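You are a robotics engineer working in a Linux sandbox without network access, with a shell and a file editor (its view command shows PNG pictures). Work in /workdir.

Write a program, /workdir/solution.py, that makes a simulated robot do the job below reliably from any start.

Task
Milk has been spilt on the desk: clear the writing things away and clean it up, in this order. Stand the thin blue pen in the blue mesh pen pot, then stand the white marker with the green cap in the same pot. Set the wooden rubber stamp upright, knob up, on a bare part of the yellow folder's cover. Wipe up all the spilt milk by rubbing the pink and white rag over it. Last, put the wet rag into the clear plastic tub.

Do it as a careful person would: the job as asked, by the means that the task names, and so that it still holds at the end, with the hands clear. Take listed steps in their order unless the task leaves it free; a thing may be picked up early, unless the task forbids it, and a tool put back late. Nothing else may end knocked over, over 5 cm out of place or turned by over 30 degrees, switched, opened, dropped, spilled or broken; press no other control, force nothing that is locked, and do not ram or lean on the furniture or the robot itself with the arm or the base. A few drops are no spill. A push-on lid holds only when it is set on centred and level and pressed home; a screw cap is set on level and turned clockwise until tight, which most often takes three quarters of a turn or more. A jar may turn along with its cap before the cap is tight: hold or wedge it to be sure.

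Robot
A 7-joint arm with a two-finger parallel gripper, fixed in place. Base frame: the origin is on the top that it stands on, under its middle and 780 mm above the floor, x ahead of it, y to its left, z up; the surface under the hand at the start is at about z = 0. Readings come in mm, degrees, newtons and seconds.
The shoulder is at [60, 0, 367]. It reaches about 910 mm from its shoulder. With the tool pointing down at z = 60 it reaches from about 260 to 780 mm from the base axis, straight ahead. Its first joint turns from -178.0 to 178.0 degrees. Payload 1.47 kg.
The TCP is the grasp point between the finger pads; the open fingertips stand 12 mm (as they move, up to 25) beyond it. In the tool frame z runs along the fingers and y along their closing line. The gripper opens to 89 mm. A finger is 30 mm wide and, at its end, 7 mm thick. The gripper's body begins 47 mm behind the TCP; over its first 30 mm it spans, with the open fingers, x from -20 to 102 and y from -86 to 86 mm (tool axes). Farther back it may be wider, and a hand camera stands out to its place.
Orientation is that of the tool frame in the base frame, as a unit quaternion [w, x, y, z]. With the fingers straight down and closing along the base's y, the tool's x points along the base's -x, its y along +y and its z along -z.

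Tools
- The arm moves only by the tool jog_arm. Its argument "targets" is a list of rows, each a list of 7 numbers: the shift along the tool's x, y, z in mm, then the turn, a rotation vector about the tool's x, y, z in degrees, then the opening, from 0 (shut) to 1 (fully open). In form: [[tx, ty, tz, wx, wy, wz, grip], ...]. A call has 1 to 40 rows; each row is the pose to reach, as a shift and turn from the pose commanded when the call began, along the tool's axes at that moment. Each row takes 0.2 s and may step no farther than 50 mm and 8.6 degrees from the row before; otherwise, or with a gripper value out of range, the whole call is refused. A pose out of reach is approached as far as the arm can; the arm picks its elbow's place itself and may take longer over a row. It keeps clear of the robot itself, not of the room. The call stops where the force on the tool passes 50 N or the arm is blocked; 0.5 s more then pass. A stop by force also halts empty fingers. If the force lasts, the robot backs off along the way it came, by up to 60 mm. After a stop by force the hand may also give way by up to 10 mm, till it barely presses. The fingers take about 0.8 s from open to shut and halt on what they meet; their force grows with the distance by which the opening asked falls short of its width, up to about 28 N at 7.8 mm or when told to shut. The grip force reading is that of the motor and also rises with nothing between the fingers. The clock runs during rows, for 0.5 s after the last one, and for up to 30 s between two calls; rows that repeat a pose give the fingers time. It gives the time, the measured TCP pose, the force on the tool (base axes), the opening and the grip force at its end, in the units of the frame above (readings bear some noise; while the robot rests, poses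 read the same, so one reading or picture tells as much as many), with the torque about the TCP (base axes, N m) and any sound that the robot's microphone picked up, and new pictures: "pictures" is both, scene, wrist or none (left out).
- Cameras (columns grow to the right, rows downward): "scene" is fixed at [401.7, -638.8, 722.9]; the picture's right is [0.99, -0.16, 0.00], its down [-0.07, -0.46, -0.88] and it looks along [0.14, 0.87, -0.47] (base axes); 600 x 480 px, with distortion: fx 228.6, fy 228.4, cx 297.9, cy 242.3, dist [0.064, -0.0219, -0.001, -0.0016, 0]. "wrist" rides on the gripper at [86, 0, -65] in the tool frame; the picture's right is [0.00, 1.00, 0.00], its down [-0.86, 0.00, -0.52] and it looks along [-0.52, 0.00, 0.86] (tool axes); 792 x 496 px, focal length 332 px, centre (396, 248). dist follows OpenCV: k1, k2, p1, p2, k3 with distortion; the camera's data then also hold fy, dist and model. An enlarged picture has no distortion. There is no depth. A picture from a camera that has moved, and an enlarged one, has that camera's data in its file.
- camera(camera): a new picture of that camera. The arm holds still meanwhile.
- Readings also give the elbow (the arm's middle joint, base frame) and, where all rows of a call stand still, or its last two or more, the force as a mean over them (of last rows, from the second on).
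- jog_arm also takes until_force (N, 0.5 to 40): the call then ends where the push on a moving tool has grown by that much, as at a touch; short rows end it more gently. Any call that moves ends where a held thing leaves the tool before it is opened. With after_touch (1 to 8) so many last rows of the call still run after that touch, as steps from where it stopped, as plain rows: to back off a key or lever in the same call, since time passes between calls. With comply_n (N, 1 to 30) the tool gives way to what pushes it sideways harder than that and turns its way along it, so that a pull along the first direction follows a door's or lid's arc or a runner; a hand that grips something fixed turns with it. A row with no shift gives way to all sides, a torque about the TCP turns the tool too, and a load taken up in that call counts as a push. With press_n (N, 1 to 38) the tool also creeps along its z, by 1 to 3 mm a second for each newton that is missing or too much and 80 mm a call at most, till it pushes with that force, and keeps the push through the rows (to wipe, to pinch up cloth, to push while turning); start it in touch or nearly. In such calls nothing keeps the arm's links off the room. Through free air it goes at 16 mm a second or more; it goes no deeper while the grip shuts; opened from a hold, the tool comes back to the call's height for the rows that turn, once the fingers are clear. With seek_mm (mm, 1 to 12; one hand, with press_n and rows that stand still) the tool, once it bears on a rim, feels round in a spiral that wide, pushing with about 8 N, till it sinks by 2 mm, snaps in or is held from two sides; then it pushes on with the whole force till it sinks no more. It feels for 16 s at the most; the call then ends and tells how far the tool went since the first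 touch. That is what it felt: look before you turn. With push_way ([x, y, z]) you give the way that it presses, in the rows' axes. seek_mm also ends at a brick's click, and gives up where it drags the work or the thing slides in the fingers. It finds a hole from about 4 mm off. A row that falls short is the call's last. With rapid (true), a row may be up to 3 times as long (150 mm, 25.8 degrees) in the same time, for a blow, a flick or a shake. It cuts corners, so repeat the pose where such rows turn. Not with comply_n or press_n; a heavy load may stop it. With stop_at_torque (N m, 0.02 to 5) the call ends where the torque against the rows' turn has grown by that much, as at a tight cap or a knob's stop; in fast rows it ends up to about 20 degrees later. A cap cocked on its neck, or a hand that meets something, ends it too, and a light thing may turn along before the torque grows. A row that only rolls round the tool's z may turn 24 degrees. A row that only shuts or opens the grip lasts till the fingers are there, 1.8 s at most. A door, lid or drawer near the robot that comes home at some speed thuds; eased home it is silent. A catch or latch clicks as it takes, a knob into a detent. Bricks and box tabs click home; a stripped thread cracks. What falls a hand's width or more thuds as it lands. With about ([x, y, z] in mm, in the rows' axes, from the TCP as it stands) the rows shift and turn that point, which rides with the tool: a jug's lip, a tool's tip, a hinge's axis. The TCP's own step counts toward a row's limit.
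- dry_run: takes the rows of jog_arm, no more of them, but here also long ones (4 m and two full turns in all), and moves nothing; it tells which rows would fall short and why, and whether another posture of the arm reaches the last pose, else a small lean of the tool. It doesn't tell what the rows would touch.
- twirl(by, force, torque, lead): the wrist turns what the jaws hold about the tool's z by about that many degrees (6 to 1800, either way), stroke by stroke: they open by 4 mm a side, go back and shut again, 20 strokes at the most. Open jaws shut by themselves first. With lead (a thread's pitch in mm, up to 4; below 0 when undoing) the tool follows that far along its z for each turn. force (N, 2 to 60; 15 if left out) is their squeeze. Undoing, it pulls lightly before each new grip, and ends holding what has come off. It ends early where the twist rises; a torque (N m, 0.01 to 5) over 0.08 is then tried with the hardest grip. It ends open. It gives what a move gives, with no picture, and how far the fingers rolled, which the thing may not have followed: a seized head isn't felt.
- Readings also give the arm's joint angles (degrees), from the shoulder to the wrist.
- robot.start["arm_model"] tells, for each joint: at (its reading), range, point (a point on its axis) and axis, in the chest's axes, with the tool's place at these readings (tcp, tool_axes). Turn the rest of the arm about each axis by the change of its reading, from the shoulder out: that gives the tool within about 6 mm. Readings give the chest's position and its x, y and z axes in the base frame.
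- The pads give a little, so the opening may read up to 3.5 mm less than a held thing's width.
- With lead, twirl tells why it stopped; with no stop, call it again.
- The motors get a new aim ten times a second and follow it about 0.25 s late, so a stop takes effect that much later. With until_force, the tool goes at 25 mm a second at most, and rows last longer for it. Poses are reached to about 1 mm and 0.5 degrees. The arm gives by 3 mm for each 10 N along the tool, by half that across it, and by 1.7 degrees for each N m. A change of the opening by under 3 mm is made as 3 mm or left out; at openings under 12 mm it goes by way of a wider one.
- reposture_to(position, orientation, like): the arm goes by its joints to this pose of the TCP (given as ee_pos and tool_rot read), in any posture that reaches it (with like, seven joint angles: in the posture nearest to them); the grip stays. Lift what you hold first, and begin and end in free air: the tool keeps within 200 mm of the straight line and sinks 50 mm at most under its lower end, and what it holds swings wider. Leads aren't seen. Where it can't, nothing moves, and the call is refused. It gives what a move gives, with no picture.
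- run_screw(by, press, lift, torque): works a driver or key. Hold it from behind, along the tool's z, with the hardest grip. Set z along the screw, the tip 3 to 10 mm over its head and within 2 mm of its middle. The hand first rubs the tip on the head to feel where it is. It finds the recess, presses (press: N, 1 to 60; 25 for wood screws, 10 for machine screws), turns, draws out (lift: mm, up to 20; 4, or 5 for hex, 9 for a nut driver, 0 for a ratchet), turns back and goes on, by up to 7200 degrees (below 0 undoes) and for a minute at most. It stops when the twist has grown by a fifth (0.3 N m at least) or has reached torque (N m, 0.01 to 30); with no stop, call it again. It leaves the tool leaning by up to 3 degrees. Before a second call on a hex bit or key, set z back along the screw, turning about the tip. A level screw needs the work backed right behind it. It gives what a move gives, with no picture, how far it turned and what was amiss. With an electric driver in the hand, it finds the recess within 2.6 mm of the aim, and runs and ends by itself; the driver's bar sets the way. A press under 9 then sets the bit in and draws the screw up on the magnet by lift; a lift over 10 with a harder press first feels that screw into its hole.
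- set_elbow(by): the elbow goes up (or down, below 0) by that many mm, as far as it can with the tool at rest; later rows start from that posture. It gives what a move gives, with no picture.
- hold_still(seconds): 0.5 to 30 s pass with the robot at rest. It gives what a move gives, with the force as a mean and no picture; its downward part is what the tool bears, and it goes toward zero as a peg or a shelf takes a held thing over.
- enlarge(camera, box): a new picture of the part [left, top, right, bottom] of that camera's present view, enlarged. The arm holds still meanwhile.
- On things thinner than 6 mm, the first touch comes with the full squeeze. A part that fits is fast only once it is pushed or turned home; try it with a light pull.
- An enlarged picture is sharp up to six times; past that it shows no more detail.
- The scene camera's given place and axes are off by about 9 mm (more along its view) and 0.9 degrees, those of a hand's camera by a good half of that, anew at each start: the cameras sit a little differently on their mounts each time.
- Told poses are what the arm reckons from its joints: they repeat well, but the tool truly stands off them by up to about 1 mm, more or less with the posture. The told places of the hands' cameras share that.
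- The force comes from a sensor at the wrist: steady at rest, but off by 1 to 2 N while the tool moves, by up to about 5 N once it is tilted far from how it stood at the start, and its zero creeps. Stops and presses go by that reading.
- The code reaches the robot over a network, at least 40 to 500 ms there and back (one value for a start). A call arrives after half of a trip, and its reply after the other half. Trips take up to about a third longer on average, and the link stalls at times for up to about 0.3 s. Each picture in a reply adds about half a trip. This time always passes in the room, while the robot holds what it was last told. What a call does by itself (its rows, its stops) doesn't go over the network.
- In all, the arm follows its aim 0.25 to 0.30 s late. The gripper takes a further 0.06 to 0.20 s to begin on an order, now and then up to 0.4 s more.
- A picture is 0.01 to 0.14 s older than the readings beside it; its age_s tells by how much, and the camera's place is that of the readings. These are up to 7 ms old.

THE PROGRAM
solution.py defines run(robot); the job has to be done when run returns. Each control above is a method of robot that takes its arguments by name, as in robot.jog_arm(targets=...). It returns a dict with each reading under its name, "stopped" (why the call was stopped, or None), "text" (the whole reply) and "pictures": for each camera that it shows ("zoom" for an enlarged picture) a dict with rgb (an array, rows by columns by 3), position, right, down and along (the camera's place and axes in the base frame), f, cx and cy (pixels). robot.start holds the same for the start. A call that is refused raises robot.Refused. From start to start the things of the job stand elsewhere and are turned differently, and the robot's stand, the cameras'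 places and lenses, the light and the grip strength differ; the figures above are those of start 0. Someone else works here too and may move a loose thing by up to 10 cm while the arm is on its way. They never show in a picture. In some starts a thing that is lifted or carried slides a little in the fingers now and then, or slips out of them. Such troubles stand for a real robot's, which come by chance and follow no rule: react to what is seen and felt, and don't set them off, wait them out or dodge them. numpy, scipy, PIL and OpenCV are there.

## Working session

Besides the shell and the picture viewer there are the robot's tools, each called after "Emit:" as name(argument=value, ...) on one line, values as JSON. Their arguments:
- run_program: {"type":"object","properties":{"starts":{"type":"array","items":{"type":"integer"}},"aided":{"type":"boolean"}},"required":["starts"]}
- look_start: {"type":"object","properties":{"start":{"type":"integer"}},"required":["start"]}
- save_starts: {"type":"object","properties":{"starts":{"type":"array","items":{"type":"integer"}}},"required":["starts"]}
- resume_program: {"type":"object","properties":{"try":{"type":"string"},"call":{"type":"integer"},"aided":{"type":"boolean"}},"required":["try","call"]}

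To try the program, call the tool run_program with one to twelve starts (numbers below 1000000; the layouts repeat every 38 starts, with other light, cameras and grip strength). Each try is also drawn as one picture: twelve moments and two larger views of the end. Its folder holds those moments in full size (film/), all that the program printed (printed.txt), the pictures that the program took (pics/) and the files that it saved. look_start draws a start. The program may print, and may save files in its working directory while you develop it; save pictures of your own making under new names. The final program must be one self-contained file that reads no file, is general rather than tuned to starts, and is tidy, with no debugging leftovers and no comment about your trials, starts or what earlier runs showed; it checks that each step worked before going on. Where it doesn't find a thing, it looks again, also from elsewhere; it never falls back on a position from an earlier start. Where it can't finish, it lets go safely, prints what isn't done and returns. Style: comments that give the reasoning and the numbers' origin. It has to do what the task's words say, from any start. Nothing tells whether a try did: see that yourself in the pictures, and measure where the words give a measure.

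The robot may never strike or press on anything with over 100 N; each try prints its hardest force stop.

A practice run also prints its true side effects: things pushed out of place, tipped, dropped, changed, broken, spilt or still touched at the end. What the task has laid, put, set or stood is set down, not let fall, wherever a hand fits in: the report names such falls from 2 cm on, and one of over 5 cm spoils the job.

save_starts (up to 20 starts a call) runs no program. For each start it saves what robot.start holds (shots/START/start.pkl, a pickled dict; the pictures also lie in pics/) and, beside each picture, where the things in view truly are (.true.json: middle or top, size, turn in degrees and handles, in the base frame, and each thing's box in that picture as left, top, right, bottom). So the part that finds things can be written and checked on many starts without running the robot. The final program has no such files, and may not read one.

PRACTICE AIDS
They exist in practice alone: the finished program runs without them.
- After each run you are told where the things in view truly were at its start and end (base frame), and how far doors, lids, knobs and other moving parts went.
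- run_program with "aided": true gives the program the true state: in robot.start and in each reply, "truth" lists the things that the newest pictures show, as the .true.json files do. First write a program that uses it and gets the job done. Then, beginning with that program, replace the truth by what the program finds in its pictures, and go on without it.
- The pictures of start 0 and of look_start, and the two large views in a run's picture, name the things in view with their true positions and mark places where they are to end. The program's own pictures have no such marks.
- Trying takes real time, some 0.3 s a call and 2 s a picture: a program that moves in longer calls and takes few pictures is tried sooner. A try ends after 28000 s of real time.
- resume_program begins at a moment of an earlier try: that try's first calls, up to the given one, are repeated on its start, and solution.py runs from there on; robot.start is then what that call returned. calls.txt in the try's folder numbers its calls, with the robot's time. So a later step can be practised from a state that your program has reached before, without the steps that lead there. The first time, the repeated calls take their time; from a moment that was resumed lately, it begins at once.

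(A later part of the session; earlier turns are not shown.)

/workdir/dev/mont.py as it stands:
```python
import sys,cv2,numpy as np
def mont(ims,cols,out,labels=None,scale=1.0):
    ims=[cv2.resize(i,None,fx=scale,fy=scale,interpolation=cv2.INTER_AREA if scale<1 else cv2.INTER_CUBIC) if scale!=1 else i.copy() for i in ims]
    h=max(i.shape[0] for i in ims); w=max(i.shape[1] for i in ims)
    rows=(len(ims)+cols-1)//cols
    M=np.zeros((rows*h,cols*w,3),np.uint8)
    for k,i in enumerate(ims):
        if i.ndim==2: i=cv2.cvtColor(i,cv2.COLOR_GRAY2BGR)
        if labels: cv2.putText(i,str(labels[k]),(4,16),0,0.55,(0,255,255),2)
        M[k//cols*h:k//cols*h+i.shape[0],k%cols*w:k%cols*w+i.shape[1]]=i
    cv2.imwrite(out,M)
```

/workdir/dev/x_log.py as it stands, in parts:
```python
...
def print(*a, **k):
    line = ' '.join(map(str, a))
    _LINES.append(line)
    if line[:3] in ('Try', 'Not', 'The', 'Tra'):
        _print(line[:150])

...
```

View /workdir/tmp/b.png

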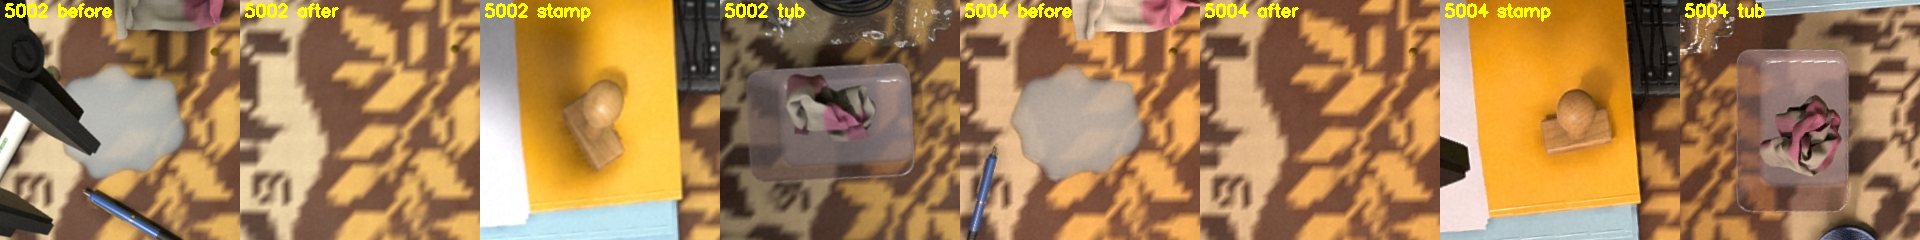

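Emit:
run_program(starts=[5012,5013,5014,5015,5016,5017,5018,5019,5020,5021])

```text
start 5012: the program ran to its end; ended at 497 s after 283 calls; force stops 0; side effects: none; picture: runs/030_start5012/film.png
truly, at the start (base frame, mm): pen middle [687.0, -113.0, 5.0], turned -165.0 degrees; pen pot middle [395.0, -82.0, 49.0], turned 61.0 degrees; marker pen middle [654.0, -43.0, 9.0], turned 14.0 degrees; rubber stamp middle [295.0, -47.0, 39.0], turned -102.0 degrees; yellow folder middle [503.0, 370.0, 25.0], turned 6.0 degrees; pink rag middle [767.0, 219.0, 8.0], its own corners [[701.0, 137.0, 1.0], [823.0, 185.0, 1.0], [842.0, 296.0, 5.0], [690.0, 297.0, 1.0]], 46% lying open; clear tub middle [400.0, 70.0, 30.0], turned 0.0 degrees; top paper sheet middle [435.0, 339.0, 26.0], its own corners [[349.0, 224.0, 14.0], [544.0, 244.0, 16.0], [522.0, 454.0, 37.0], [327.0, 433.0, 35.0]], 100% lying open; bottom paper sheet middle [437.0, 338.0, 25.0], its own corners [[346.0, 226.0, 14.0], [542.0, 239.0, 15.0], [528.0, 450.0, 36.0], [332.0, 436.0, 35.0]], 100% lying open; middle paper sheet middle [435.0, 340.0, 26.0], its own corners [[352.0, 222.0, 14.0], [546.0, 248.0, 17.0], [517.0, 458.0, 37.0], [323.0, 431.0, 35.0]], 100% lying open; video lead middle [396.0, 307.0, 4.0]; lower blue folder cover middle [512.0, 324.0, 16.0], turned to -0.0 degrees (shut 0.0, open 178.0); lower blue folder middle [513.0, 323.0, 14.0], turned 4.0 degrees; upper blue folder cover middle [505.0, 339.0, 21.0], turned to -0.0 degrees (shut 0.0, open 178.0); upper blue folder middle [506.0, 338.0, 19.0], turned 4.0 degrees; yellow folder cover middle [503.0, 371.0, 27.0], turned to -0.0 degrees (shut 0.0, open 178.0)
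truly, at the end (base frame, mm): pen middle [392.0, -86.0, 62.0], turned 60.0 degrees; pen pot middle [395.0, -82.0, 49.0], turned 61.0 degrees; marker pen middle [413.0, -91.0, 72.0], turned -145.0 degrees; rubber stamp middle [590.0, 423.0, 72.0], turned -112.0 degrees; yellow folder middle [503.0, 370.0, 25.0], turned 6.0 degrees; pink rag middle [396.0, 61.0, 21.0], its own corners [[433.0, 54.0, 5.0], [382.0, 33.0, 5.0], [398.0, 104.0, 5.0], [365.0, 34.0, 13.0]], 15% lying open; clear tub middle [400.0, 70.0, 30.0], turned 0.0 degrees; near lead plug middle [217.0, 259.0, 20.0], turned 125.0 degrees; crumpled plastic bag middle [212.0, 246.0, 4.0], its own corners [[109.0, 159.0, 7.0], [298.0, 169.0, 0.0], [316.0, 330.0, 1.0], [116.0, 328.0, 0.0]], 80% lying open; near power lead middle [196.0, 236.0, 6.0]; video lead middle [396.0, 307.0, 4.0]; top paper sheet middle [435.0, 339.0, 26.0], its own corners [[349.0, 224.0, 14.0], [544.0, 244.0, 16.0], [522.0, 454.0, 37.0], [327.0, 433.0, 35.0]], 100% lying open; bottom paper sheet middle [437.0, 338.0, 25.0], its own corners [[346.0, 226.0, 14.0], [542.0, 239.0, 15.0], [528.0, 449.0, 36.0], [332.0, 436.0, 35.0]], 100% lying open; middle paper sheet middle [435.0, 340.0, 26.0], its own corners [[352.0, 222.0, 14.0], [546.0, 248.0, 17.0], [517.0, 457.0, 37.0], [323.0, 431.0, 35.0]], 100% lying open; near video lead plug middle [269.0, 337.0, 8.0], turned -98.0 degrees; lower blue folder cover middle [512.0, 324.0, 16.0], turned to -0.0 degrees (shut 0.0, open 178.0)
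truly, parts that move: lower blue folder cover turns from 0 (shut) to 178 (open) degrees: -0 at the start, -0 to -0 on the way, -0 at the end; upper blue folder cover turns from 0 (shut) to 178 (open) degrees: -0 at the start, -0 to -0 on the way, -0 at the end; yellow folder cover turns from 0 (shut) to 178 (open) degrees: -0 at the start, -0 to -0 on the way, -0 at the end; computer power button slides from 0 (shut) to 2 (open) mm: -0 at the start, -0 to -0 on the way, -0 at the end; left key slides from 0 (shut) to 3 (open) mm: -0 at the start, -0 to -0 on the way, -0 at the end; down key slides from 0 (shut) to 3 (open) mm: -0 at the start, -0 to -0 on the way, -0 at the end; right key slides from 0 (shut) to 3 (open) mm: -0 at the start, -0 to -0 on the way, -0 at the end; right ctrl key slides from 0 (shut) to 3 (open) mm: -0 at the start, -0 to -0 on the way, -0 at the end
Trying again: the pen isn't in the fingers
The job is done.

start 5013: the program ran to its end; ended at 650 s after 405 calls; force stops 0; side effects: none; picture: runs/030_start5013/film.png
truly, at the start (base frame, mm): pen middle [697.0, -78.0, 5.0], turned 130.0 degrees; pen pot middle [416.0, -83.0, 49.0], turned 53.0 degrees; marker pen middle [574.0, 94.0, 9.0], turned -44.0 degrees; rubber stamp middle [157.0, -10.0, 39.0], turned 82.0 degrees; yellow folder middle [553.0, 370.0, 25.0], turned 6.0 degrees; pink rag middle [817.0, 219.0, 8.0], its own corners [[751.0, 137.0, 1.0], [873.0, 185.0, 1.0], [892.0, 296.0, 5.0], [740.0, 297.0, 1.0]], 46% lying open; clear tub middle [450.0, 70.0, 30.0], turned 0.0 degrees
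truly, at the end (base frame, mm): pen middle [420.0, -86.0, 62.0], turned 146.0 degrees; pen pot middle [415.0, -84.0, 49.0], turned 54.0 degrees; marker pen middle [405.0, -100.0, 72.0], turned 11.0 degrees; rubber stamp middle [661.0, 320.0, 62.0], turned 1.0 degrees; yellow folder middle [553.0, 370.0, 25.0], turned 6.0 degrees; pink rag middle [458.0, 61.0, 22.0], its own corners [[474.0, 30.0, 5.0], [498.0, 60.0, 8.0], [427.0, 79.0, 5.0], [440.0, 10.0, 5.0]], 14% lying open; clear tub middle [450.0, 70.0, 30.0], turned 0.0 degrees; near power lead middle [246.0, 236.0, 6.0]; near lead plug middle [267.0, 259.0, 20.0], turned 125.0 degrees; crumpled plastic bag middle [262.0, 246.0, 4.0], its own corners [[159.0, 159.0, 7.0], [348.0, 169.0, 0.0], [366.0, 330.0, 1.0], [166.0, 328.0, 0.0]], 80% lying open; video lead middle [446.0, 307.0, 4.0]; near lead connector middle [232.0, 304.0, 9.0], turned -84.0 degrees; near video lead plug middle [319.0, 337.0, 8.0], turned -98.0 degrees; top paper sheet middle [486.0, 339.0, 26.0], its own corners [[399.0, 224.0, 14.0], [594.0, 244.0, 16.0], [572.0, 454.0, 37.0], [377.0, 433.0, 35.0]], 100% lying open; bottom paper sheet middle [487.0, 338.0, 25.0], its own corners [[396.0, 226.0, 14.0], [592.0, 239.0, 15.0], [578.0, 449.0, 36.0], [382.0, 436.0, 35.0]], 100% lying open; middle paper sheet middle [485.0, 340.0, 26.0], its own corners [[402.0, 222.0, 14.0], [596.0, 248.0, 17.0], [567.0, 457.0, 37.0], [373.0, 431.0, 35.0]], 100% lying open
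truly, parts that move: computer power button slides from 0 (shut) to 2 (open) mm: -0 at the start, -0 to -0 on the way, -0 at the end; lower blue folder cover turns from 0 (shut) to 178 (open) degrees: -0 at the start, -0 to -0 on the way, -0 at the end; upper blue folder cover turns from 0 (shut) to 178 (open) degrees: -0 at the start, -0 to -0 on the way, -0 at the end; yellow folder cover turns from 0 (shut) to 178 (open) degrees: -0 at the start, -0 to -0 on the way, -0 at the end; left key slides from 0 (shut) to 3 (open) mm: -0 at the start, -0 to -0 on the way, -0 at the end; down key slides from 0 (shut) to 3 (open) mm: -0 at the start, -0 to -0 on the way, -0 at the end; right monitor screen turns from 0 (shut) to 16 (open) degrees: -0 at the start, -0 to -0 on the way, -0 at the end; right ctrl key slides from 0 (shut) to 3 (open) mm: 0 at the start, 0 to 0 on the way, 0 at the end
Trying again: the arm was stopped: stopped in row 4: the held thing left the tool; the commanded pose is now the measured one
Trying again: there is no way to the stamp
Trying again: there is no way to the stamp
Trying again: there is no way to the stamp
Trying again: there is no way to the stamp
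The job is done.

start 5014: the program ran to its end; ended at 1492 s after 974 calls; force stops 0; side effects: clear tub was pushed out of place; clear tub was dropped, not set down; picture: runs/030_start5014/film.png
truly, at the start (base frame, mm): pen middle [650.0, -22.0, 5.0], turned -4.0 degrees; pen pot middle [530.0, -88.0, 49.0], turned -92.0 degrees; marker pen middle [613.0, 111.0, 9.0], turned 124.0 degrees; rubber stamp middle [389.0, -37.0, 39.0], turned 173.0 degrees; yellow folder middle [553.0, 370.0, 25.0], turned 6.0 degrees; pink rag middle [817.0, 219.0, 8.0], its own corners [[751.0, 137.0, 1.0], [873.0, 185.0, 1.0], [892.0, 296.0, 5.0], [740.0, 297.0, 1.0]], 46% lying open; clear tub middle [478.0, 90.0, 30.0], turned 175.0 degrees; video lead middle [446.0, 307.0, 4.0]; top paper sheet middle [485.0, 339.0, 26.0], its own corners [[399.0, 224.0, 14.0], [594.0, 244.0, 16.0], [572.0, 454.0, 37.0], [377.0, 433.0, 35.0]], 100% lying open; bottom paper sheet middle [487.0, 338.0, 25.0], its own corners [[396.0, 226.0, 14.0], [592.0, 239.0, 15.0], [578.0, 450.0, 36.0], [382.0, 436.0, 35.0]], 100% lying open; middle paper sheet middle [485.0, 340.0, 26.0], its own corners [[402.0, 222.0, 14.0], [596.0, 248.0, 17.0], [567.0, 458.0, 37.0], [373.0, 431.0, 35.0]], 100% lying open; near lead plug middle [267.0, 259.0, 20.0], turned 125.0 degrees; lower blue folder cover middle [562.0, 324.0, 16.0], turned to -0.0 degrees (shut 0.0, open 178.0); lower blue folder middle [563.0, 323.0, 14.0], turned 4.0 degrees; upper blue folder cover middle [555.0, 339.0, 21.0], turned to -0.0 degrees (shut 0.0, open 178.0); crumpled plastic bag middle [262.0, 246.0, 4.0], its own corners [[159.0, 159.0, 7.0], [348.0, 169.0, 0.0], [366.0, 330.0, 1.0], [166.0,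 328.0, 0.0]], 80% lying open
truly, at the end (base frame, mm): pen middle [475.0, -63.0, 63.0], turned -38.0 degrees; pen pot middle [474.0, -74.0, 49.0], turned -92.0 degrees; marker pen middle [485.0, -88.0, 69.0], turned -2.0 degrees; rubber stamp middle [655.0, 313.0, 61.0], turned -135.0 degrees; yellow folder middle [553.0, 370.0, 25.0], turned 6.0 degrees; pink rag middle [264.0, 31.0, 19.0], its own corners [[291.0, -11.0, 1.0], [267.0, 40.0, 2.0], [245.0, 59.0, 1.0], [299.0, 37.0, 2.0]], 13% lying open; near power lead middle [246.0, 236.0, 6.0]; crumpled plastic bag middle [262.0, 246.0, 4.0], its own corners [[159.0, 159.0, 7.0], [348.0, 169.0, 0.0], [366.0, 330.0, 1.0], [166.0, 328.0, 0.0]], 80% lying open; near lead plug middle [267.0, 259.0, 20.0], turned 125.0 degrees; near lead connector middle [232.0, 304.0, 9.0], turned -84.0 degrees; small bubble wrap scrap middle [205.0, 315.0, 18.0], its own corners [[190.0, 261.0, 10.0], [258.0, 296.0, 29.0], [219.0, 368.0, 7.0], [152.0, 331.0, 3.0]], 95% lying open; near video lead plug middle [319.0, 337.0, 8.0], turned -98.0 degrees; video lead middle [446.0, 307.0, 4.0]; far lead connector middle [351.0, 349.0, 9.0], turned -92.0 degrees; far video lead plug middle [167.0, 365.0, 7.0], turned 68.0 degrees; large bubble wrap middle [61.0, 333.0, 25.0], its own corners [[-53.0, 180.0, 63.0], [127.0, 154.0, 40.0], [196.0, 481.0, 50.0], [-22.0, 514.0, 58.0]], 86% lying open
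truly, parts that move: lower blue folder cover turns from 0 (shut) to 178 (open) degrees: -0 at the start, -0 to -0 on the way, -0 at the end; upper blue folder cover turns from 0 (shut) to 178 (open) degrees: -0 at the start, -0 to -0 on the way, -0 at the end; computer power button slides from 0 (shut) to 2 (open) mm: -0 at the start, -0 to -0 on the way, -0 at the end; yellow folder cover turns from 0 (shut) to 178 (open) degrees: -0 at the start, -0 to -0 on the way, -0 at the end; down key slides from 0 (shut) to 3 (open) mm: -0 at the start, -0 to -0 on the way, -0 at the end; right key slides from 0 (shut) to 3 (open) mm: -0 at the start, -0 to -0 on the way, -0 at the end; number pad zero key slides from 0 (shut) to 3 (open) mm: -0 at the start, -0 to -0 on the way, -0 at the end; number pad dot key slides from 0 (shut) to 3 (open) mm: -0 at the start, -0 to -0 on the way, -0 at the end
Trying again: the arm was stopped: stopped in row 16: the held thing left the tool; the commanded pose is now the measured one
Trying again: the tub is no longer where it was
Trying again: the marker doesn't touch down where it should
Trying again: the marker isn't in the fingers
Trying again: there is no way to carry the marker
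Trying again: the arm was stopped: the held thing left the tool; the commanded pose is now the measured one
Trying again: the arm was stopped: stopped in row 4: the held thing left the tool; the commanded pose is now the measured one
Trying again: the tub is nowhere to be seen
Trying again: the tub is nowhere to be seen
Trying again: the tub is nowhere to be seen
Trying again: the tub is nowhere to be seen
Trying again: the tub is nowhere to be seen
Trying again: the tub is nowhere to be seen
Trying again: the tub is nowhere to be seen
Trying again: the tub is nowhere to be seen
Trying again: the tub is nowhere to be seen
Trying again: the tub is nowhere to be seen
Trying again: there is no way to carry the rag
Not done: put the rag into the tub

start 5015: the program ran to its end; ended at 436 s after 292 calls; force stops 0; side effects: none; picture: runs/030_start5015/film.png
truly, at the start (base frame, mm): pen middle [615.0, -95.0, 5.0], turned 0.0 degrees; pen pot middle [403.0, -82.0, 49.0], turned 175.0 degrees; marker pen middle [590.0, 40.0, 9.0], turned -77.0 degrees; rubber stamp middle [264.0, 8.0, 39.0], turned -17.0 degrees; yellow folder middle [503.0, 370.0, 25.0], turned 6.0 degrees; pink rag middle [767.0, 219.0, 8.0], its own corners [[701.0, 137.0, 1.0], [823.0, 185.0, 1.0], [842.0, 296.0, 5.0], [690.0, 297.0, 1.0]], 46% lying open; clear tub middle [423.0, 71.0, 30.0], turned -172.0 degrees; computer case middle [225.0, 544.0, 145.0], turned -5.0 degrees; far lead connector middle [301.0, 349.0, 9.0], turned -92.0 degrees; near video lead plug middle [269.0, 337.0, 8.0], turned -98.0 degrees; middle paper sheet middle [435.0, 340.0, 26.0], its own corners [[352.0, 222.0, 14.0], [546.0, 248.0, 17.0], [517.0, 458.0, 37.0], [323.0, 431.0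, 35.0]], 100% lying open; top paper sheet middle [435.0, 339.0, 26.0], its own corners [[349.0, 224.0, 14.0], [544.0, 244.0, 16.0], [522.0, 454.0, 37.0], [327.0, 433.0, 35.0]], 100% lying open; bottom paper sheet middle [437.0, 338.0, 25.0], its own corners [[346.0, 226.0, 14.0], [542.0, 239.0, 15.0], [528.0, 450.0, 36.0], [332.0, 436.0, 35.0]], 100% lying open; far lead plug middle [275.0, 429.0, 20.0], turned 150.0 degrees; video lead middle [396.0, 307.0, 4.0]; far power lead middle [254.0, 420.0, 6.0]
truly, at the end (base frame, mm): pen middle [379.0, -92.0, 73.0], turned 18.0 degrees; pen pot middle [403.0, -82.0, 49.0], turned 175.0 degrees; marker pen middle [411.0, -76.0, 72.0], turned -107.0 degrees; rubber stamp middle [619.0, 325.0, 63.0], turned 85.0 degrees; yellow folder middle [503.0, 370.0, 25.0], turned 6.0 degrees; pink rag middle [414.0, 67.0, 21.0], its own corners [[395.0, 77.0, 5.0], [397.0, 53.0, 5.0], [450.0, 70.0, 5.0], [440.0, 71.0, 5.0]], 17% lying open; clear tub middle [423.0, 71.0, 30.0], turned -172.0 degrees; near lead plug middle [217.0, 259.0, 20.0], turned 125.0 degrees; crumpled plastic bag middle [212.0, 246.0, 4.0], its own corners [[109.0, 159.0, 7.0], [298.0, 169.0, 0.0], [316.0, 330.0, 1.0], [116.0, 328.0, 0.0]], 80% lying open; near power lead middle [196.0, 236.0, 6.0]; video lead middle [396.0, 307.0, 4.0]; top paper sheet middle [436.0, 339.0, 26.0], its own corners [[349.0, 224.0, 14.0], [544.0, 244.0, 16.0], [522.0, 454.0, 37.0], [327.0, 433.0, 36.0]], 100% lying open; bottom paper sheet middle [437.0, 338.0, 25.0], its own corners [[346.0, 226.0, 14.0], [542.0, 239.0, 15.0], [528.0, 449.0, 36.0], [332.0, 436.0, 35.0]], 100% lying open; middle paper sheet middle [435.0, 340.0, 26.0], its own corners [[352.0, 222.0, 14.0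], [546.0, 248.0, 17.0], [517.0, 457.0, 37.0], [323.0, 431.0, 35.0]], 100% lying open; near video lead plug middle [269.0, 337.0, 8.0], turned -98.0 degrees; lower blue folder cover middle [512.0, 324.0, 16.0], turned to -0.0 degrees (shut 0.0, open 178.0)
truly, parts that move: computer power button slides from 0 (shut) to 2 (open) mm: -0 at the start, -0 to -0 on the way, -0 at the end; lower blue folder cover turns from 0 (shut) to 178 (open) degrees: -0 at the start, -0 to -0 on the way, -0 at the end; upper blue folder cover turns from 0 (shut) to 178 (open) degrees: -0 at the start, -0 to -0 on the way, -0 at the end; left key slides from 0 (shut) to 3 (open) mm: -0 at the start, -0 to -0 on the way, -0 at the end; down key slides from 0 (shut) to 3 (open) mm: -0 at the start, -0 to -0 on the way, -0 at the end; yellow folder cover turns from 0 (shut) to 178 (open) degrees: -0 at the start, -0 to -0 on the way, -0 at the end; right key slides from 0 (shut) to 3 (open) mm: -0 at the start, -0 to -0 on the way, -0 at the end; right ctrl key slides from 0 (shut) to 3 (open) mm: -0 at the start, -0 to -0 on the way, 0 at the end
Trying again: the arm was stopped: stopped in row 5: the held thing left the tool; the commanded pose is now the measured one
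The job is done.

start 5016: the program ran to its end; ended at 390 s after 268 calls; force stops 0; side effects: none; picture: runs/030_start5016/film.png
truly, at the start (base frame, mm): pen middle [765.0, -99.0, 5.0], turned -153.0 degrees; pen pot middle [550.0, -91.0, 49.0], turned -139.0 degrees; marker pen middle [677.0, 70.0, 9.0], turned 126.0 degrees; rubber stamp middle [406.0, -73.0, 39.0], turned -75.0 degrees; yellow folder middle [603.0, 370.0, 25.0], turned 6.0 degrees; pink rag middle [867.0, 219.0, 8.0], its own corners [[801.0, 137.0, 1.0], [923.0, 185.0, 1.0], [942.0, 296.0, 5.0], [790.0, 297.0, 1.0]], 46% lying open; clear tub middle [505.0, 77.0, 30.0], turned -17.0 degrees; computer case middle [325.0, 544.0, 145.0], turned -5.0 degrees; top paper sheet middle [535.0, 339.0, 26.0], its own corners [[449.0, 224.0, 14.0], [644.0, 244.0, 16.0], [622.0, 454.0, 37.0], [427.0, 433.0, 35.0]], 100% lying open; middle paper sheet middle [535.0, 340.0, 26.0], its own corners [[452.0, 222.0, 14.0], [646.0, 248.0, 17.0], [617.0, 458.0, 37.0], [423.0, 431.0, 35.0]], 100% lying open; bottom paper sheet middle [537.0, 338.0, 25.0], its own corners [[446.0, 226.0, 14.0], [642.0, 239.0, 15.0], [628.0, 450.0, 36.0], [432.0, 436.0, 35.0]], 100% lying open; far lead connector middle [401.0, 349.0, 9.0], turned -92.0 degrees; near video lead plug middle [369.0, 337.0, 8.0], turned -98.0 degrees; video lead middle [496.0, 307.0, 4.0]; near lead plug middle [317.0, 259.0, 20.0], turned 125.0 degrees; crumpled plastic bag middle [312.0, 246.0, 4.0], its own corners [[209.0, 159.0, 7.0], [398.0, 169.0, 0.0], [416.0, 330.0, 1.0], [216.0, 328.0, 0.0]], 80% lying open
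truly, at the end (base frame, mm): pen middle [530.0, -108.0, 74.0], turned -137.0 degrees; pen pot middle [550.0, -91.0, 49.0], turned -139.0 degrees; marker pen middle [540.0, -93.0, 67.0], turned -174.0 degrees; rubber stamp middle [705.0, 320.0, 62.0], turned -94.0 degrees; yellow folder middle [603.0, 370.0, 25.0], turned 6.0 degrees; pink rag middle [489.0, 62.0, 23.0], its own corners [[463.0, 31.0, 5.0], [508.0, 39.0, 5.0], [493.0, 81.0, 5.0], [479.0, 59.0, 6.0]], 13% lying open; clear tub middle [505.0, 77.0, 30.0], turned -17.0 degrees; near power lead middle [296.0, 236.0, 6.0]; near lead plug middle [317.0, 259.0, 20.0], turned 125.0 degrees; crumpled plastic bag middle [312.0, 246.0, 4.0], its own corners [[209.0, 159.0, 7.0], [398.0, 169.0, 0.0], [416.0, 330.0, 1.0], [216.0, 328.0, 0.0]], 80% lying open; near lead connector middle [282.0, 304.0, 9.0], turned -84.0 degrees; small bubble wrap scrap middle [255.0, 315.0, 18.0], its own corners [[240.0, 261.0, 10.0], [308.0, 296.0, 29.0], [269.0, 368.0, 7.0], [202.0, 331.0, 3.0]], 95% lying open; near video lead plug middle [369.0, 337.0, 8.0], turned -98.0 degrees; video lead middle [496.0, 307.0, 4.0]; far lead connector middle [401.0, 349.0, 9.0], turned -92.0 degrees; top paper sheet middle [536.0, 339.0, 26.0], its own corners [[449.0, 224.0, 14.0], [644.0, 244.0, 16.0], [622.0, 454.0, 37.0], [427.0, 433.0, 36.0]], 100% lying open
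truly, parts that move: computer power button slides from 0 (shut) to 2 (open) mm: -0 at the start, -0 to -0 on the way, -0 at the end; lower blue folder cover turns from 0 (shut) to 178 (open) degrees: -0 at the start, -0 to -0 on the way, -0 at the end; upper blue folder cover turns from 0 (shut) to 178 (open) degrees: -0 at the start, -0 to -0 on the way, -0 at the end; yellow folder cover turns from 0 (shut) to 178 (open) degrees: -0 at the start, -0 to -0 on the way, -0 at the end; right ctrl key slides from 0 (shut) to 3 (open) mm: -0 at the start, -0 to -0 on the way, 0 at the end; right shift key slides from 0 (shut) to 3 (open) mm: -0 at the start, -0 to -0 on the way, -0 at the end; left key slides from 0 (shut) to 3 (open) mm: -0 at the start, -0 to -0 on the way, -0 at the end; right monitor screen turns from 0 (shut) to 16 (open) degrees: -0 at the start, -0 to -0 on the way, -0 at the end
The job is done.

start 5017: the program ran to its end; ended at 565 s after 364 calls; force stops 0; side effects: none; picture: runs/030_start5017/film.png
truly, at the start (base frame, mm): pen middle [776.0, -81.0, 5.0], turned -13.0 degrees; pen pot middle [451.0, -81.0, 49.0], turned -82.0 degrees; marker pen middle [575.0, 7.0, 9.0], turned -108.0 degrees; rubber stamp middle [248.0, -3.0, 39.0], turned -13.0 degrees; yellow folder middle [553.0, 370.0, 25.0], turned 6.0 degrees; pink rag middle [817.0, 219.0, 8.0], its own corners [[751.0, 137.0, 1.0], [873.0, 185.0, 1.0], [892.0, 296.0, 5.0], [740.0, 297.0, 1.0]], 46% lying open; clear tub middle [391.0, 68.0, 30.0], turned 84.0 degrees
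truly, at the end (base frame, mm): pen middle [435.0, -98.0, 73.0], turned 45.0 degrees; pen pot middle [451.0, -81.0, 49.0], turned -82.0 degrees; marker pen middle [451.0, -93.0, 68.0], turned -84.0 degrees; rubber stamp middle [646.0, 309.0, 61.0], turned 128.0 degrees; yellow folder middle [553.0, 370.0, 25.0], turned 6.0 degrees; pink rag middle [397.0, 68.0, 20.0], its own corners [[380.0, 106.0, 30.0], [379.0, 105.0, 6.0], [387.0, 66.0, 5.0], [417.0, 37.0, 5.0]], 17% lying open; clear tub middle [391.0, 68.0, 30.0], turned 84.0 degrees; near power lead middle [246.0, 236.0, 6.0]; near lead plug middle [267.0, 259.0, 20.0], turned 125.0 degrees; crumpled plastic bag middle [262.0, 246.0, 4.0], its own corners [[159.0, 159.0, 7.0], [348.0, 169.0, 0.0], [366.0, 330.0, 1.0], [166.0, 328.0, 0.0]], 80% lying open; video lead middle [446.0, 307.0, 4.0]; near lead connector middle [232.0, 304.0, 9.0], turned -84.0 degrees; near video lead plug middle [319.0, 337.0, 8.0], turned -98.0 degrees; top paper sheet middle [486.0, 339.0, 26.0], its own corners [[399.0, 224.0, 14.0], [594.0, 244.0, 16.0], [572.0, 454.0, 37.0], [377.0, 433.0, 35.0]], 100% lying open; bottom paper sheet middle [487.0, 338.0, 25.0], its own corners [[396.0, 226.0, 14.0], [592.0, 239.0, 15.0], [578.0, 449.0, 36.0], [382.0, 436.0, 35.0]], 100% lying open; middle paper sheet middle [485.0, 340.0, 26.0], its own corners [[402.0, 222.0, 14.0], [596.0, 248.0, 17.0], [567.0, 457.0, 37.0], [373.0, 431.0, 35.0]], 100% lying open
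truly, parts that move: computer power button slides from 0 (shut) to 2 (open) mm: -0 at the start, -0 to -0 on the way, -0 at the end; lower blue folder cover turns from 0 (shut) to 178 (open) degrees: -0 at the start, -0 to -0 on the way, -0 at the end; upper blue folder cover turns from 0 (shut) to 178 (open) degrees: -0 at the start, -0 to -0 on the way, -0 at the end; yellow folder cover turns from 0 (shut) to 178 (open) degrees: -0 at the start, -0 to -0 on the way, -0 at the end; number pad zero key slides from 0 (shut) to 3 (open) mm: -0 at the start, -0 to -0 on the way, -0 at the end; number pad dot key slides from 0 (shut) to 3 (open) mm: -0 at the start, -0 to -0 on the way, -0 at the end; left key slides from 0 (shut) to 3 (open) mm: -0 at the start, -0 to -0 on the way, -0 at the end; down key slides from 0 (shut) to 3 (open) mm: -0 at the start, -0 to -0 on the way, -0 at the end
Trying again: the pen isn't in the fingers
Trying again: the arm was stopped: stopped in row 4: the held thing left the tool; the commanded pose is now the measured one
Trying again: the arm was stopped: stopped in row 4: the held thing left the tool; the commanded pose is now the measured one
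The job is done.

start 5018: the program ran to its end; ended at 390 s after 263 calls; force stops 0; side effects: none; picture: runs/030_start5018/film.png
truly, at the start (base frame, mm): pen middle [634.0, -106.0, 5.0], turned -22.0 degrees; pen pot middle [580.0, 38.0, 49.0], turned 176.0 degrees; marker pen middle [665.0, 96.0, 9.0], turned 85.0 degrees; rubber stamp middle [162.0, 88.0, 39.0], turned 162.0 degrees; yellow folder middle [553.0, 370.0, 25.0], turned 6.0 degrees; pink rag middle [817.0, 219.0, 8.0], its own corners [[751.0, 137.0, 1.0], [873.0, 185.0, 1.0], [892.0, 296.0, 5.0], [740.0, 297.0, 1.0]], 46% lying open; clear tub middle [316.0, 43.0, 30.0], turned 1.0 degrees
truly, at the end (base frame, mm): pen middle [568.0, 57.0, 71.0], turned -32.0 degrees; pen pot middle [580.0, 38.0, 49.0], turned 177.0 degrees; marker pen middle [582.0, 44.0, 65.0], turned 90.0 degrees; rubber stamp middle [644.0, 309.0, 61.0], turned 67.0 degrees; yellow folder middle [553.0, 370.0, 25.0], turned 6.0 degrees; pink rag middle [313.0, 37.0, 21.0], its own corners [[297.0, 50.0, 5.0], [267.0, 46.0, 21.0], [364.0, 33.0, 5.0], [332.0, 26.0, 17.0]], 19% lying open; clear tub middle [316.0, 43.0, 30.0], turned 1.0 degrees; near power lead middle [246.0, 236.0, 6.0]; near lead plug middle [267.0, 259.0, 20.0], turned 125.0 degrees; crumpled plastic bag middle [262.0, 246.0, 4.0], its own corners [[159.0, 159.0, 7.0], [348.0, 169.0, 0.0], [366.0, 330.0, 1.0], [166.0, 328.0, 0.0]], 80% lying open; video lead middle [446.0, 307.0, 4.0]; near lead connector middle [232.0, 304.0, 9.0], turned -84.0 degrees; near video lead plug middle [319.0, 337.0, 8.0], turned -98.0 degrees; top paper sheet middle [485.0, 339.0, 26.0], its own corners [[399.0, 224.0, 14.0], [594.0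, 244.0, 16.0], [572.0, 454.0, 37.0], [377.0, 433.0, 35.0]], 100% lying open; bottom paper sheet middle [487.0, 338.0, 25.0], its own corners [[396.0, 226.0, 14.0], [592.0, 239.0, 15.0], [578.0, 449.0, 36.0], [382.0, 436.0, 35.0]], 100% lying open; middle paper sheet middle [484.0, 340.0, 26.0], its own corners [[402.0, 222.0, 14.0], [596.0, 248.0, 17.0], [567.0, 458.0, 37.0], [373.0, 431.0, 35.0]], 100% lying open
truly, parts that move: computer power button slides from 0 (shut) to 2 (open) mm: -0 at the start, -0 to -0 on the way, -0 at the end; lower blue folder cover turns from 0 (shut) to 178 (open) degrees: -0 at the start, -0 to -0 on the way, -0 at the end; upper blue folder cover turns from 0 (shut) to 178 (open) degrees: -0 at the start, -0 to -0 on the way, -0 at the end; yellow folder cover turns from 0 (shut) to 178 (open) degrees: -0 at the start, -0 to -0 on the way, -0 at the end; left key slides from 0 (shut) to 3 (open) mm: -0 at the start, -0 to -0 on the way, -0 at the end; down key slides from 0 (shut) to 3 (open) mm: -0 at the start, -0 to -0 on the way, -0 at the end; enter key slides from 0 (shut) to 3 (open) mm: -0 at the start, -0 to -0 on the way, -0 at the end; right monitor screen turns from 0 (shut) to 16 (open) degrees: -0 at the start, -0 to -0 on the way, -0 at the end
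The job is done.

start 5019: the program ran to its end; ended at 458 s after 270 calls; force stops 0; side effects: none; picture: runs/030_start5019/film.png
truly, at the start (base frame, mm): pen middle [455.0, -582.0, 5.0], turned 124.0 degrees; pen pot middle [405.0, -429.0, 49.0], turned -155.0 degrees; marker pen middle [477.0, -357.0, 9.0], turned -22.0 degrees; rubber stamp middle [81.0, -177.0, 39.0], turned -45.0 degrees; yellow folder middle [653.0, -129.0, 25.0], turned -39.0 degrees; pink rag middle [732.0, -422.0, 8.0], its own corners [[628.0, -434.0, 1.0], [748.0, -486.0, 1.0], [840.0, -421.0, 5.0], [733.0, -313.0, 1.0]], 46% lying open; clear tub middle [205.0, -266.0, 30.0], turned -69.0 degrees; top paper sheet middle [583.0, -104.0, 26.0], its own corners [[440.0, -124.0, 14.0], [593.0, -247.0, 16.0], [725.0, -83.0, 37.0], [573.0, 40.0, 35.0]], 100% lying open; bottom paper sheet middle [583.0, -105.0, 25.0], its own corners [[440.0, -120.0, 14.0], [588.0, -249.0, 15.0], [726.0, -90.0, 36.0], [579.0, 39.0, 35.0]], 100% lying open; middle paper sheet middle [583.0, -102.0, 26.0], its own corners [[441.0, -127.0, 14.0], [597.0, -245.0, 17.0], [725.0, -77.0, 37.0], [569.0, 41.0, 35.0]], 100% lying open; video lead middle [533.0, -98.0, 4.0]; lower blue folder cover middle [627.0, -168.0, 16.0], turned to -0.0 degrees (shut 0.0, open 178.0); lower blue folder middle [627.0, -169.0, 14.0], turned -41.0 degrees; upper blue folder cover middle [633.0, -153.0, 21.0], turned to -0.0 degrees (shut 0.0, open 178.0); computer power button middle [652.0, 63.0, 235.0], slid to -0.0 (shut 0.0, open 2.0); upper blue folder middle [632.0, -153.0, 19.0], turned -41.0 degrees
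truly, at the end (base frame, mm): pen middle [390.0, -444.0, 72.0], turned -129.0 degrees; pen pot middle [405.0, -429.0, 49.0], turned -155.0 degrees; marker pen middle [394.0, -409.0, 72.0], turned -147.0 degrees; rubber stamp middle [702.0, -245.0, 62.0], turned 121.0 degrees; yellow folder middle [653.0, -129.0, 25.0], turned -39.0 degrees; pink rag middle [188.0, -276.0, 24.0], its own corners [[213.0, -313.0, 5.0], [167.0, -293.0, 6.0], [170.0, -249.0, 7.0], [177.0, -242.0, 5.0]], 14% lying open; clear tub middle [205.0, -266.0, 30.0], turned -69.0 degrees; near power lead middle [341.0, -7.0, 6.0]; near lead plug middle [372.0, -6.0, 20.0], turned 80.0 degrees; crumpled plastic bag middle [359.0, -11.0, 4.0], its own corners [[225.0, 0.0, 7.0], [365.0, -126.0, 0.0], [492.0, -26.0, 1.0], [350.0, 114.0, 0.0]], 80% lying open; video lead middle [533.0, -98.0, 4.0]; near lead connector middle [379.0, 52.0, 9.0], turned -129.0 degrees; near video lead plug middle [464.0, 13.0, 8.0], turned -143.0 degrees; top paper sheet middle [583.0, -104.0, 26.0], its own corners [[440.0, -124.0, 14.0], [593.0, -247.0, 16.0], [725.0, -83.0, 37.0], [573.0, 40.0, 36.0]], 100% lying open; bottom paper sheet middle [583.0, -105.0, 25.0], its own corners [[440.0, -121.0, 14.0], [588.0, -249.0, 15.0], [726.0, -90.0, 36.0], [579.0, 39.0, 35.0]], 100% lying open; middle paper sheet middle [583.0, -102.0, 26.0], its own corners [[441.0, -127.0, 14.0], [597.0, -245.0, 17.0], [725.0, -77.0, 37.0], [569.0, 41.0, 35.0]], 100% lying open
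truly, parts that move: lower blue folder cover turns from 0 (shut) to 178 (open) degrees: -0 at the start, -0 to -0 on the way, -0 at the end; upper blue folder cover turns from 0 (shut) to 178 (open) degrees: -0 at the start, -0 to -0 on the way, -0 at the end; computer power button slides from 0 (shut) to 2 (open) mm: -0 at the start, -0 to -0 on the way, -0 at the end; yellow folder cover turns from 0 (shut) to 178 (open) degrees: -0 at the start, -0 to -0 on the way, -0 at the end; right ctrl key slides from 0 (shut) to 3 (open) mm: -0 at the start, -0 to 0.5 on the way, 0 at the end; down key slides from 0 (shut) to 3 (open) mm: -0 at the start, -0 to -0 on the way, -0 at the end; up key slides from 0 (shut) to 3 (open) mm: -0 at the start, -0 to -0 on the way, -0 at the end; right shift key slides from 0 (shut) to 3 (open) mm: -0 at the start, -0 to -0 on the way, -0 at the end
The job is done.

start 5020: the program ran to its end; ended at 492 s after 309 calls; force stops 0; side effects: none; picture: runs/030_start5020/film.png
truly, at the start (base frame, mm): pen middle [549.0, -657.0, 5.0], turned 147.0 degrees; pen pot middle [402.0, -411.0, 49.0], turned -88.0 degrees; marker pen middle [490.0, -498.0, 9.0], turned -110.0 degrees; rubber stamp middle [108.0, -182.0, 39.0], turned 62.0 degrees; yellow folder middle [688.0, -164.0, 25.0], turned -39.0 degrees; pink rag middle [768.0, -458.0, 8.0], its own corners [[663.0, -469.0, 1.0], [783.0, -521.0, 1.0], [875.0, -456.0, 5.0], [769.0, -348.0, 1.0]], 46% lying open; clear tub middle [467.0, -295.0, 30.0], turned 45.0 degrees
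truly, at the end (base frame, mm): pen middle [383.0, -428.0, 74.0], turned -136.0 degrees; pen pot middle [402.0, -411.0, 49.0], turned -88.0 degrees; marker pen middle [400.0, -423.0, 68.0], turned -90.0 degrees; rubber stamp middle [723.0, -268.0, 62.0], turned -143.0 degrees; yellow folder middle [688.0, -164.0, 25.0], turned -39.0 degrees; pink rag middle [455.0, -286.0, 22.0], its own corners [[412.0, -262.0, 8.0], [452.0, -277.0, 5.0], [495.0, -300.0, 5.0], [416.0, -243.0, 8.0]], 14% lying open; clear tub middle [467.0, -295.0, 30.0], turned 45.0 degrees; near power lead middle [377.0, -42.0, 6.0]; near lead plug middle [407.0, -41.0, 20.0], turned 80.0 degrees; crumpled plastic bag middle [395.0, -46.0, 4.0], its own corners [[261.0, -35.0, 7.0], [401.0, -162.0, 0.0], [527.0, -61.0, 1.0], [385.0, 79.0, 0.0]], 80% lying open; near lead connector middle [414.0, 16.0, 9.0], turned -129.0 degrees; small bubble wrap scrap middle [403.0, 42.0, 18.0], its own corners [[354.0, 15.0, 10.0], [427.0, -8.0, 29.0], [450.0, 70.0, 7.0], [376.0, 91.0, 3.0]], 95% lying open; near video lead plug middle [499.0, -23.0, 8.0], turned -143.0 degrees; video lead middle [568.0, -133.0, 4.0]; far lead connector middle [530.0, -37.0, 9.0], turned -137.0 degrees; top paper sheet middle [618.0, -139.0, 26.0], its own corners [[476.0, -159.0, 14.0], [628.0, -283.0, 16.0], [761.0, -119.0, 37.0], [608.0, 5.0, 35.0]], 100% lying open
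truly, parts that move: computer power button slides from 0 (shut) to 2 (open) mm: -0 at the start, -0 to -0 on the way, -0 at the end; lower blue folder cover turns from 0 (shut) to 178 (open) degrees: -0 at the start, -0 to -0 on the way, -0 at the end; upper blue folder cover turns from 0 (shut) to 178 (open) degrees: -0 at the start, -0 to -0 on the way, -0 at the end; yellow folder cover turns from 0 (shut) to 178 (open) degrees: -0 at the start, -0 to -0 on the way, -0 at the end; right key slides from 0 (shut) to 3 (open) mm: -0 at the start, -0 to -0 on the way, -0 at the end; number pad zero key slides from 0 (shut) to 3 (open) mm: -0 at the start, -0 to -0 on the way, -0 at the end; down key slides from 0 (shut) to 3 (open) mm: -0 at the start, -0 to -0 on the way, -0 at the end; left key slides from 0 (shut) to 3 (open) mm: -0 at the start, -0 to -0 on the way, -0 at the end
Trying again: the pen isn't in the fingers
The job is done.

start 5021: the program ran to its end; ended at 547 s after 301 calls; force stops 0; side effects: none; picture: runs/030_start5021/film.png
truly, at the start (base frame, mm): pen middle [599.0, 2.0, 5.0], turned -173.0 degrees; pen pot middle [443.0, -87.0, 49.0], turned 39.0 degrees; marker pen middle [633.0, 115.0, 9.0], turned 179.0 degrees; rubber stamp middle [172.0, -59.0, 39.0], turned 11.0 degrees; yellow folder middle [553.0, 370.0, 25.0], turned 6.0 degrees; pink rag middle [817.0, 219.0, 8.0], its own corners [[751.0, 137.0, 1.0], [873.0, 185.0, 1.0], [892.0, 296.0, 5.0], [740.0, 297.0, 1.0]], 46% lying open; clear tub middle [403.0, 74.0, 30.0], turned 99.0 degrees
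truly, at the end (base frame, mm): pen middle [440.0, -92.0, 62.0], turned 46.0 degrees; pen pot middle [443.0, -87.0, 49.0], turned 39.0 degrees; marker pen middle [431.0, -69.0, 72.0], turned 74.0 degrees; rubber stamp middle [667.0, 327.0, 63.0], turned -76.0 degrees; yellow folder middle [553.0, 370.0, 25.0], turned 6.0 degrees; pink rag middle [377.0, 76.0, 25.0], its own corners [[335.0, 35.0, 10.0], [354.0, 29.0, 7.0], [396.0, 78.0, 5.0], [366.0, 110.0, 5.0]], 14% lying open; clear tub middle [403.0, 74.0, 30.0], turned 99.0 degrees; near lead plug middle [267.0, 259.0, 20.0], turned 125.0 degrees; near power lead middle [246.0, 236.0, 6.0]; crumpled plastic bag middle [262.0, 246.0, 4.0], its own corners [[159.0, 159.0, 7.0], [348.0, 169.0, 0.0], [366.0, 330.0, 1.0], [166.0, 328.0, 0.0]], 80% lying open; near lead connector middle [232.0, 304.0, 9.0], turned -84.0 degrees; near video lead plug middle [319.0, 337.0, 8.0], turned -98.0 degrees; small bubble wrap scrap middle [205.0, 315.0, 18.0], its own corners [[190.0, 261.0, 10.0], [258.0, 296.0, 29.0], [219.0, 368.0, 7.0], [152.0, 331.0, 3.0]], 95% lying open; video lead middle [446.0, 307.0, 4.0]; far lead connector middle [351.0, 349.0, 9.0], turned -92.0 degrees; top paper sheet middle [486.0, 339.0, 26.0], its own corners [[399.0, 224.0, 14.0], [594.0, 244.0, 16.0], [572.0, 454.0, 37.0], [377.0, 433.0, 35.0]], 100% lying open
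truly, parts that move: computer power button slides from 0 (shut) to 2 (open) mm: -0 at the start, -0 to -0 on the way, -0 at the end; lower blue folder cover turns from 0 (shut) to 178 (open) degrees: -0 at the start, -0 to -0 on the way, -0 at the end; upper blue folder cover turns from 0 (shut) to 178 (open) degrees: -0 at the start, -0 to -0 on the way, -0 at the end; yellow folder cover turns from 0 (shut) to 178 (open) degrees: -0 at the start, -0 to -0 on the way, -0 at the end; down key slides from 0 (shut) to 3 (open) mm: -0 at the start, -0 to -0 on the way, -0 at the end; up key slides from 0 (shut) to 3 (open) mm: -0 at the start, -0 to -0 on the way, -0 at the end; left key slides from 0 (shut) to 3 (open) mm: -0 at the start, -0 to -0 on the way, -0 at the end; enter key slides from 0 (shut) to 3 (open) mm: -0 at the start, -0 to -0 on the way, -0 at the end
Trying again: there is no way to carry the rag
The job is done.
```

```bash
cd /workdir
ls runs/030_start5014/film; ls runs/030_start5014/pics/*zoom.png | wc -l; python - <<'EOF'
import glob,cv2,sys
sys.path.insert(0,'dev')
from mont import mont
f=sorted(glob.glob('runs/030_start5014/pics/*zoom.png'),key=lambda x:int(x.split('/')[-1].split('_')[0]))
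print([x.split('/')[-1][:3] for x in f])
f=f[:48]
mont([cv2.resize(cv2.imread(x),(240,192),interpolation=cv2.INTER_AREA) for x in f],8,'tmp/a.png',[x.split('/')[-1][:3] for x in f])
EOF
```

```text
00_0s.png
01_47s.png
02_97s.png
03_139s.png
04_232s.png
05_325s.png
06_529s.png
07_729s.png
08_897s.png
09_1050s.png
10_1300s.png
11_1492s.png
91
['010', '017', '022', '028', '032', '043', '048', '083', '100', '104', '114', '124', '130', '135', '141', '144', '155', '162', '168', '173', '211', '221', '226', '232', '275', '280', '286', '304', '307', '316', '326', '336', '342', '347', '365', '368', '385', '390', '395', '413', '417', '426', '430', '453', '468', '471', '480', '484', '510', '525', '530', '533', '536', '541', '550', '560', '577', '584', '589', '595', '632', '637', '643', '663', '670', '676', '698', '703', '709', '727', '732', '737', '765', '771', '776', '805', '811', '817', '858', '864', '869', '898', '905', '910', '957', '963', '969', '993', '998', '100', '102']
```

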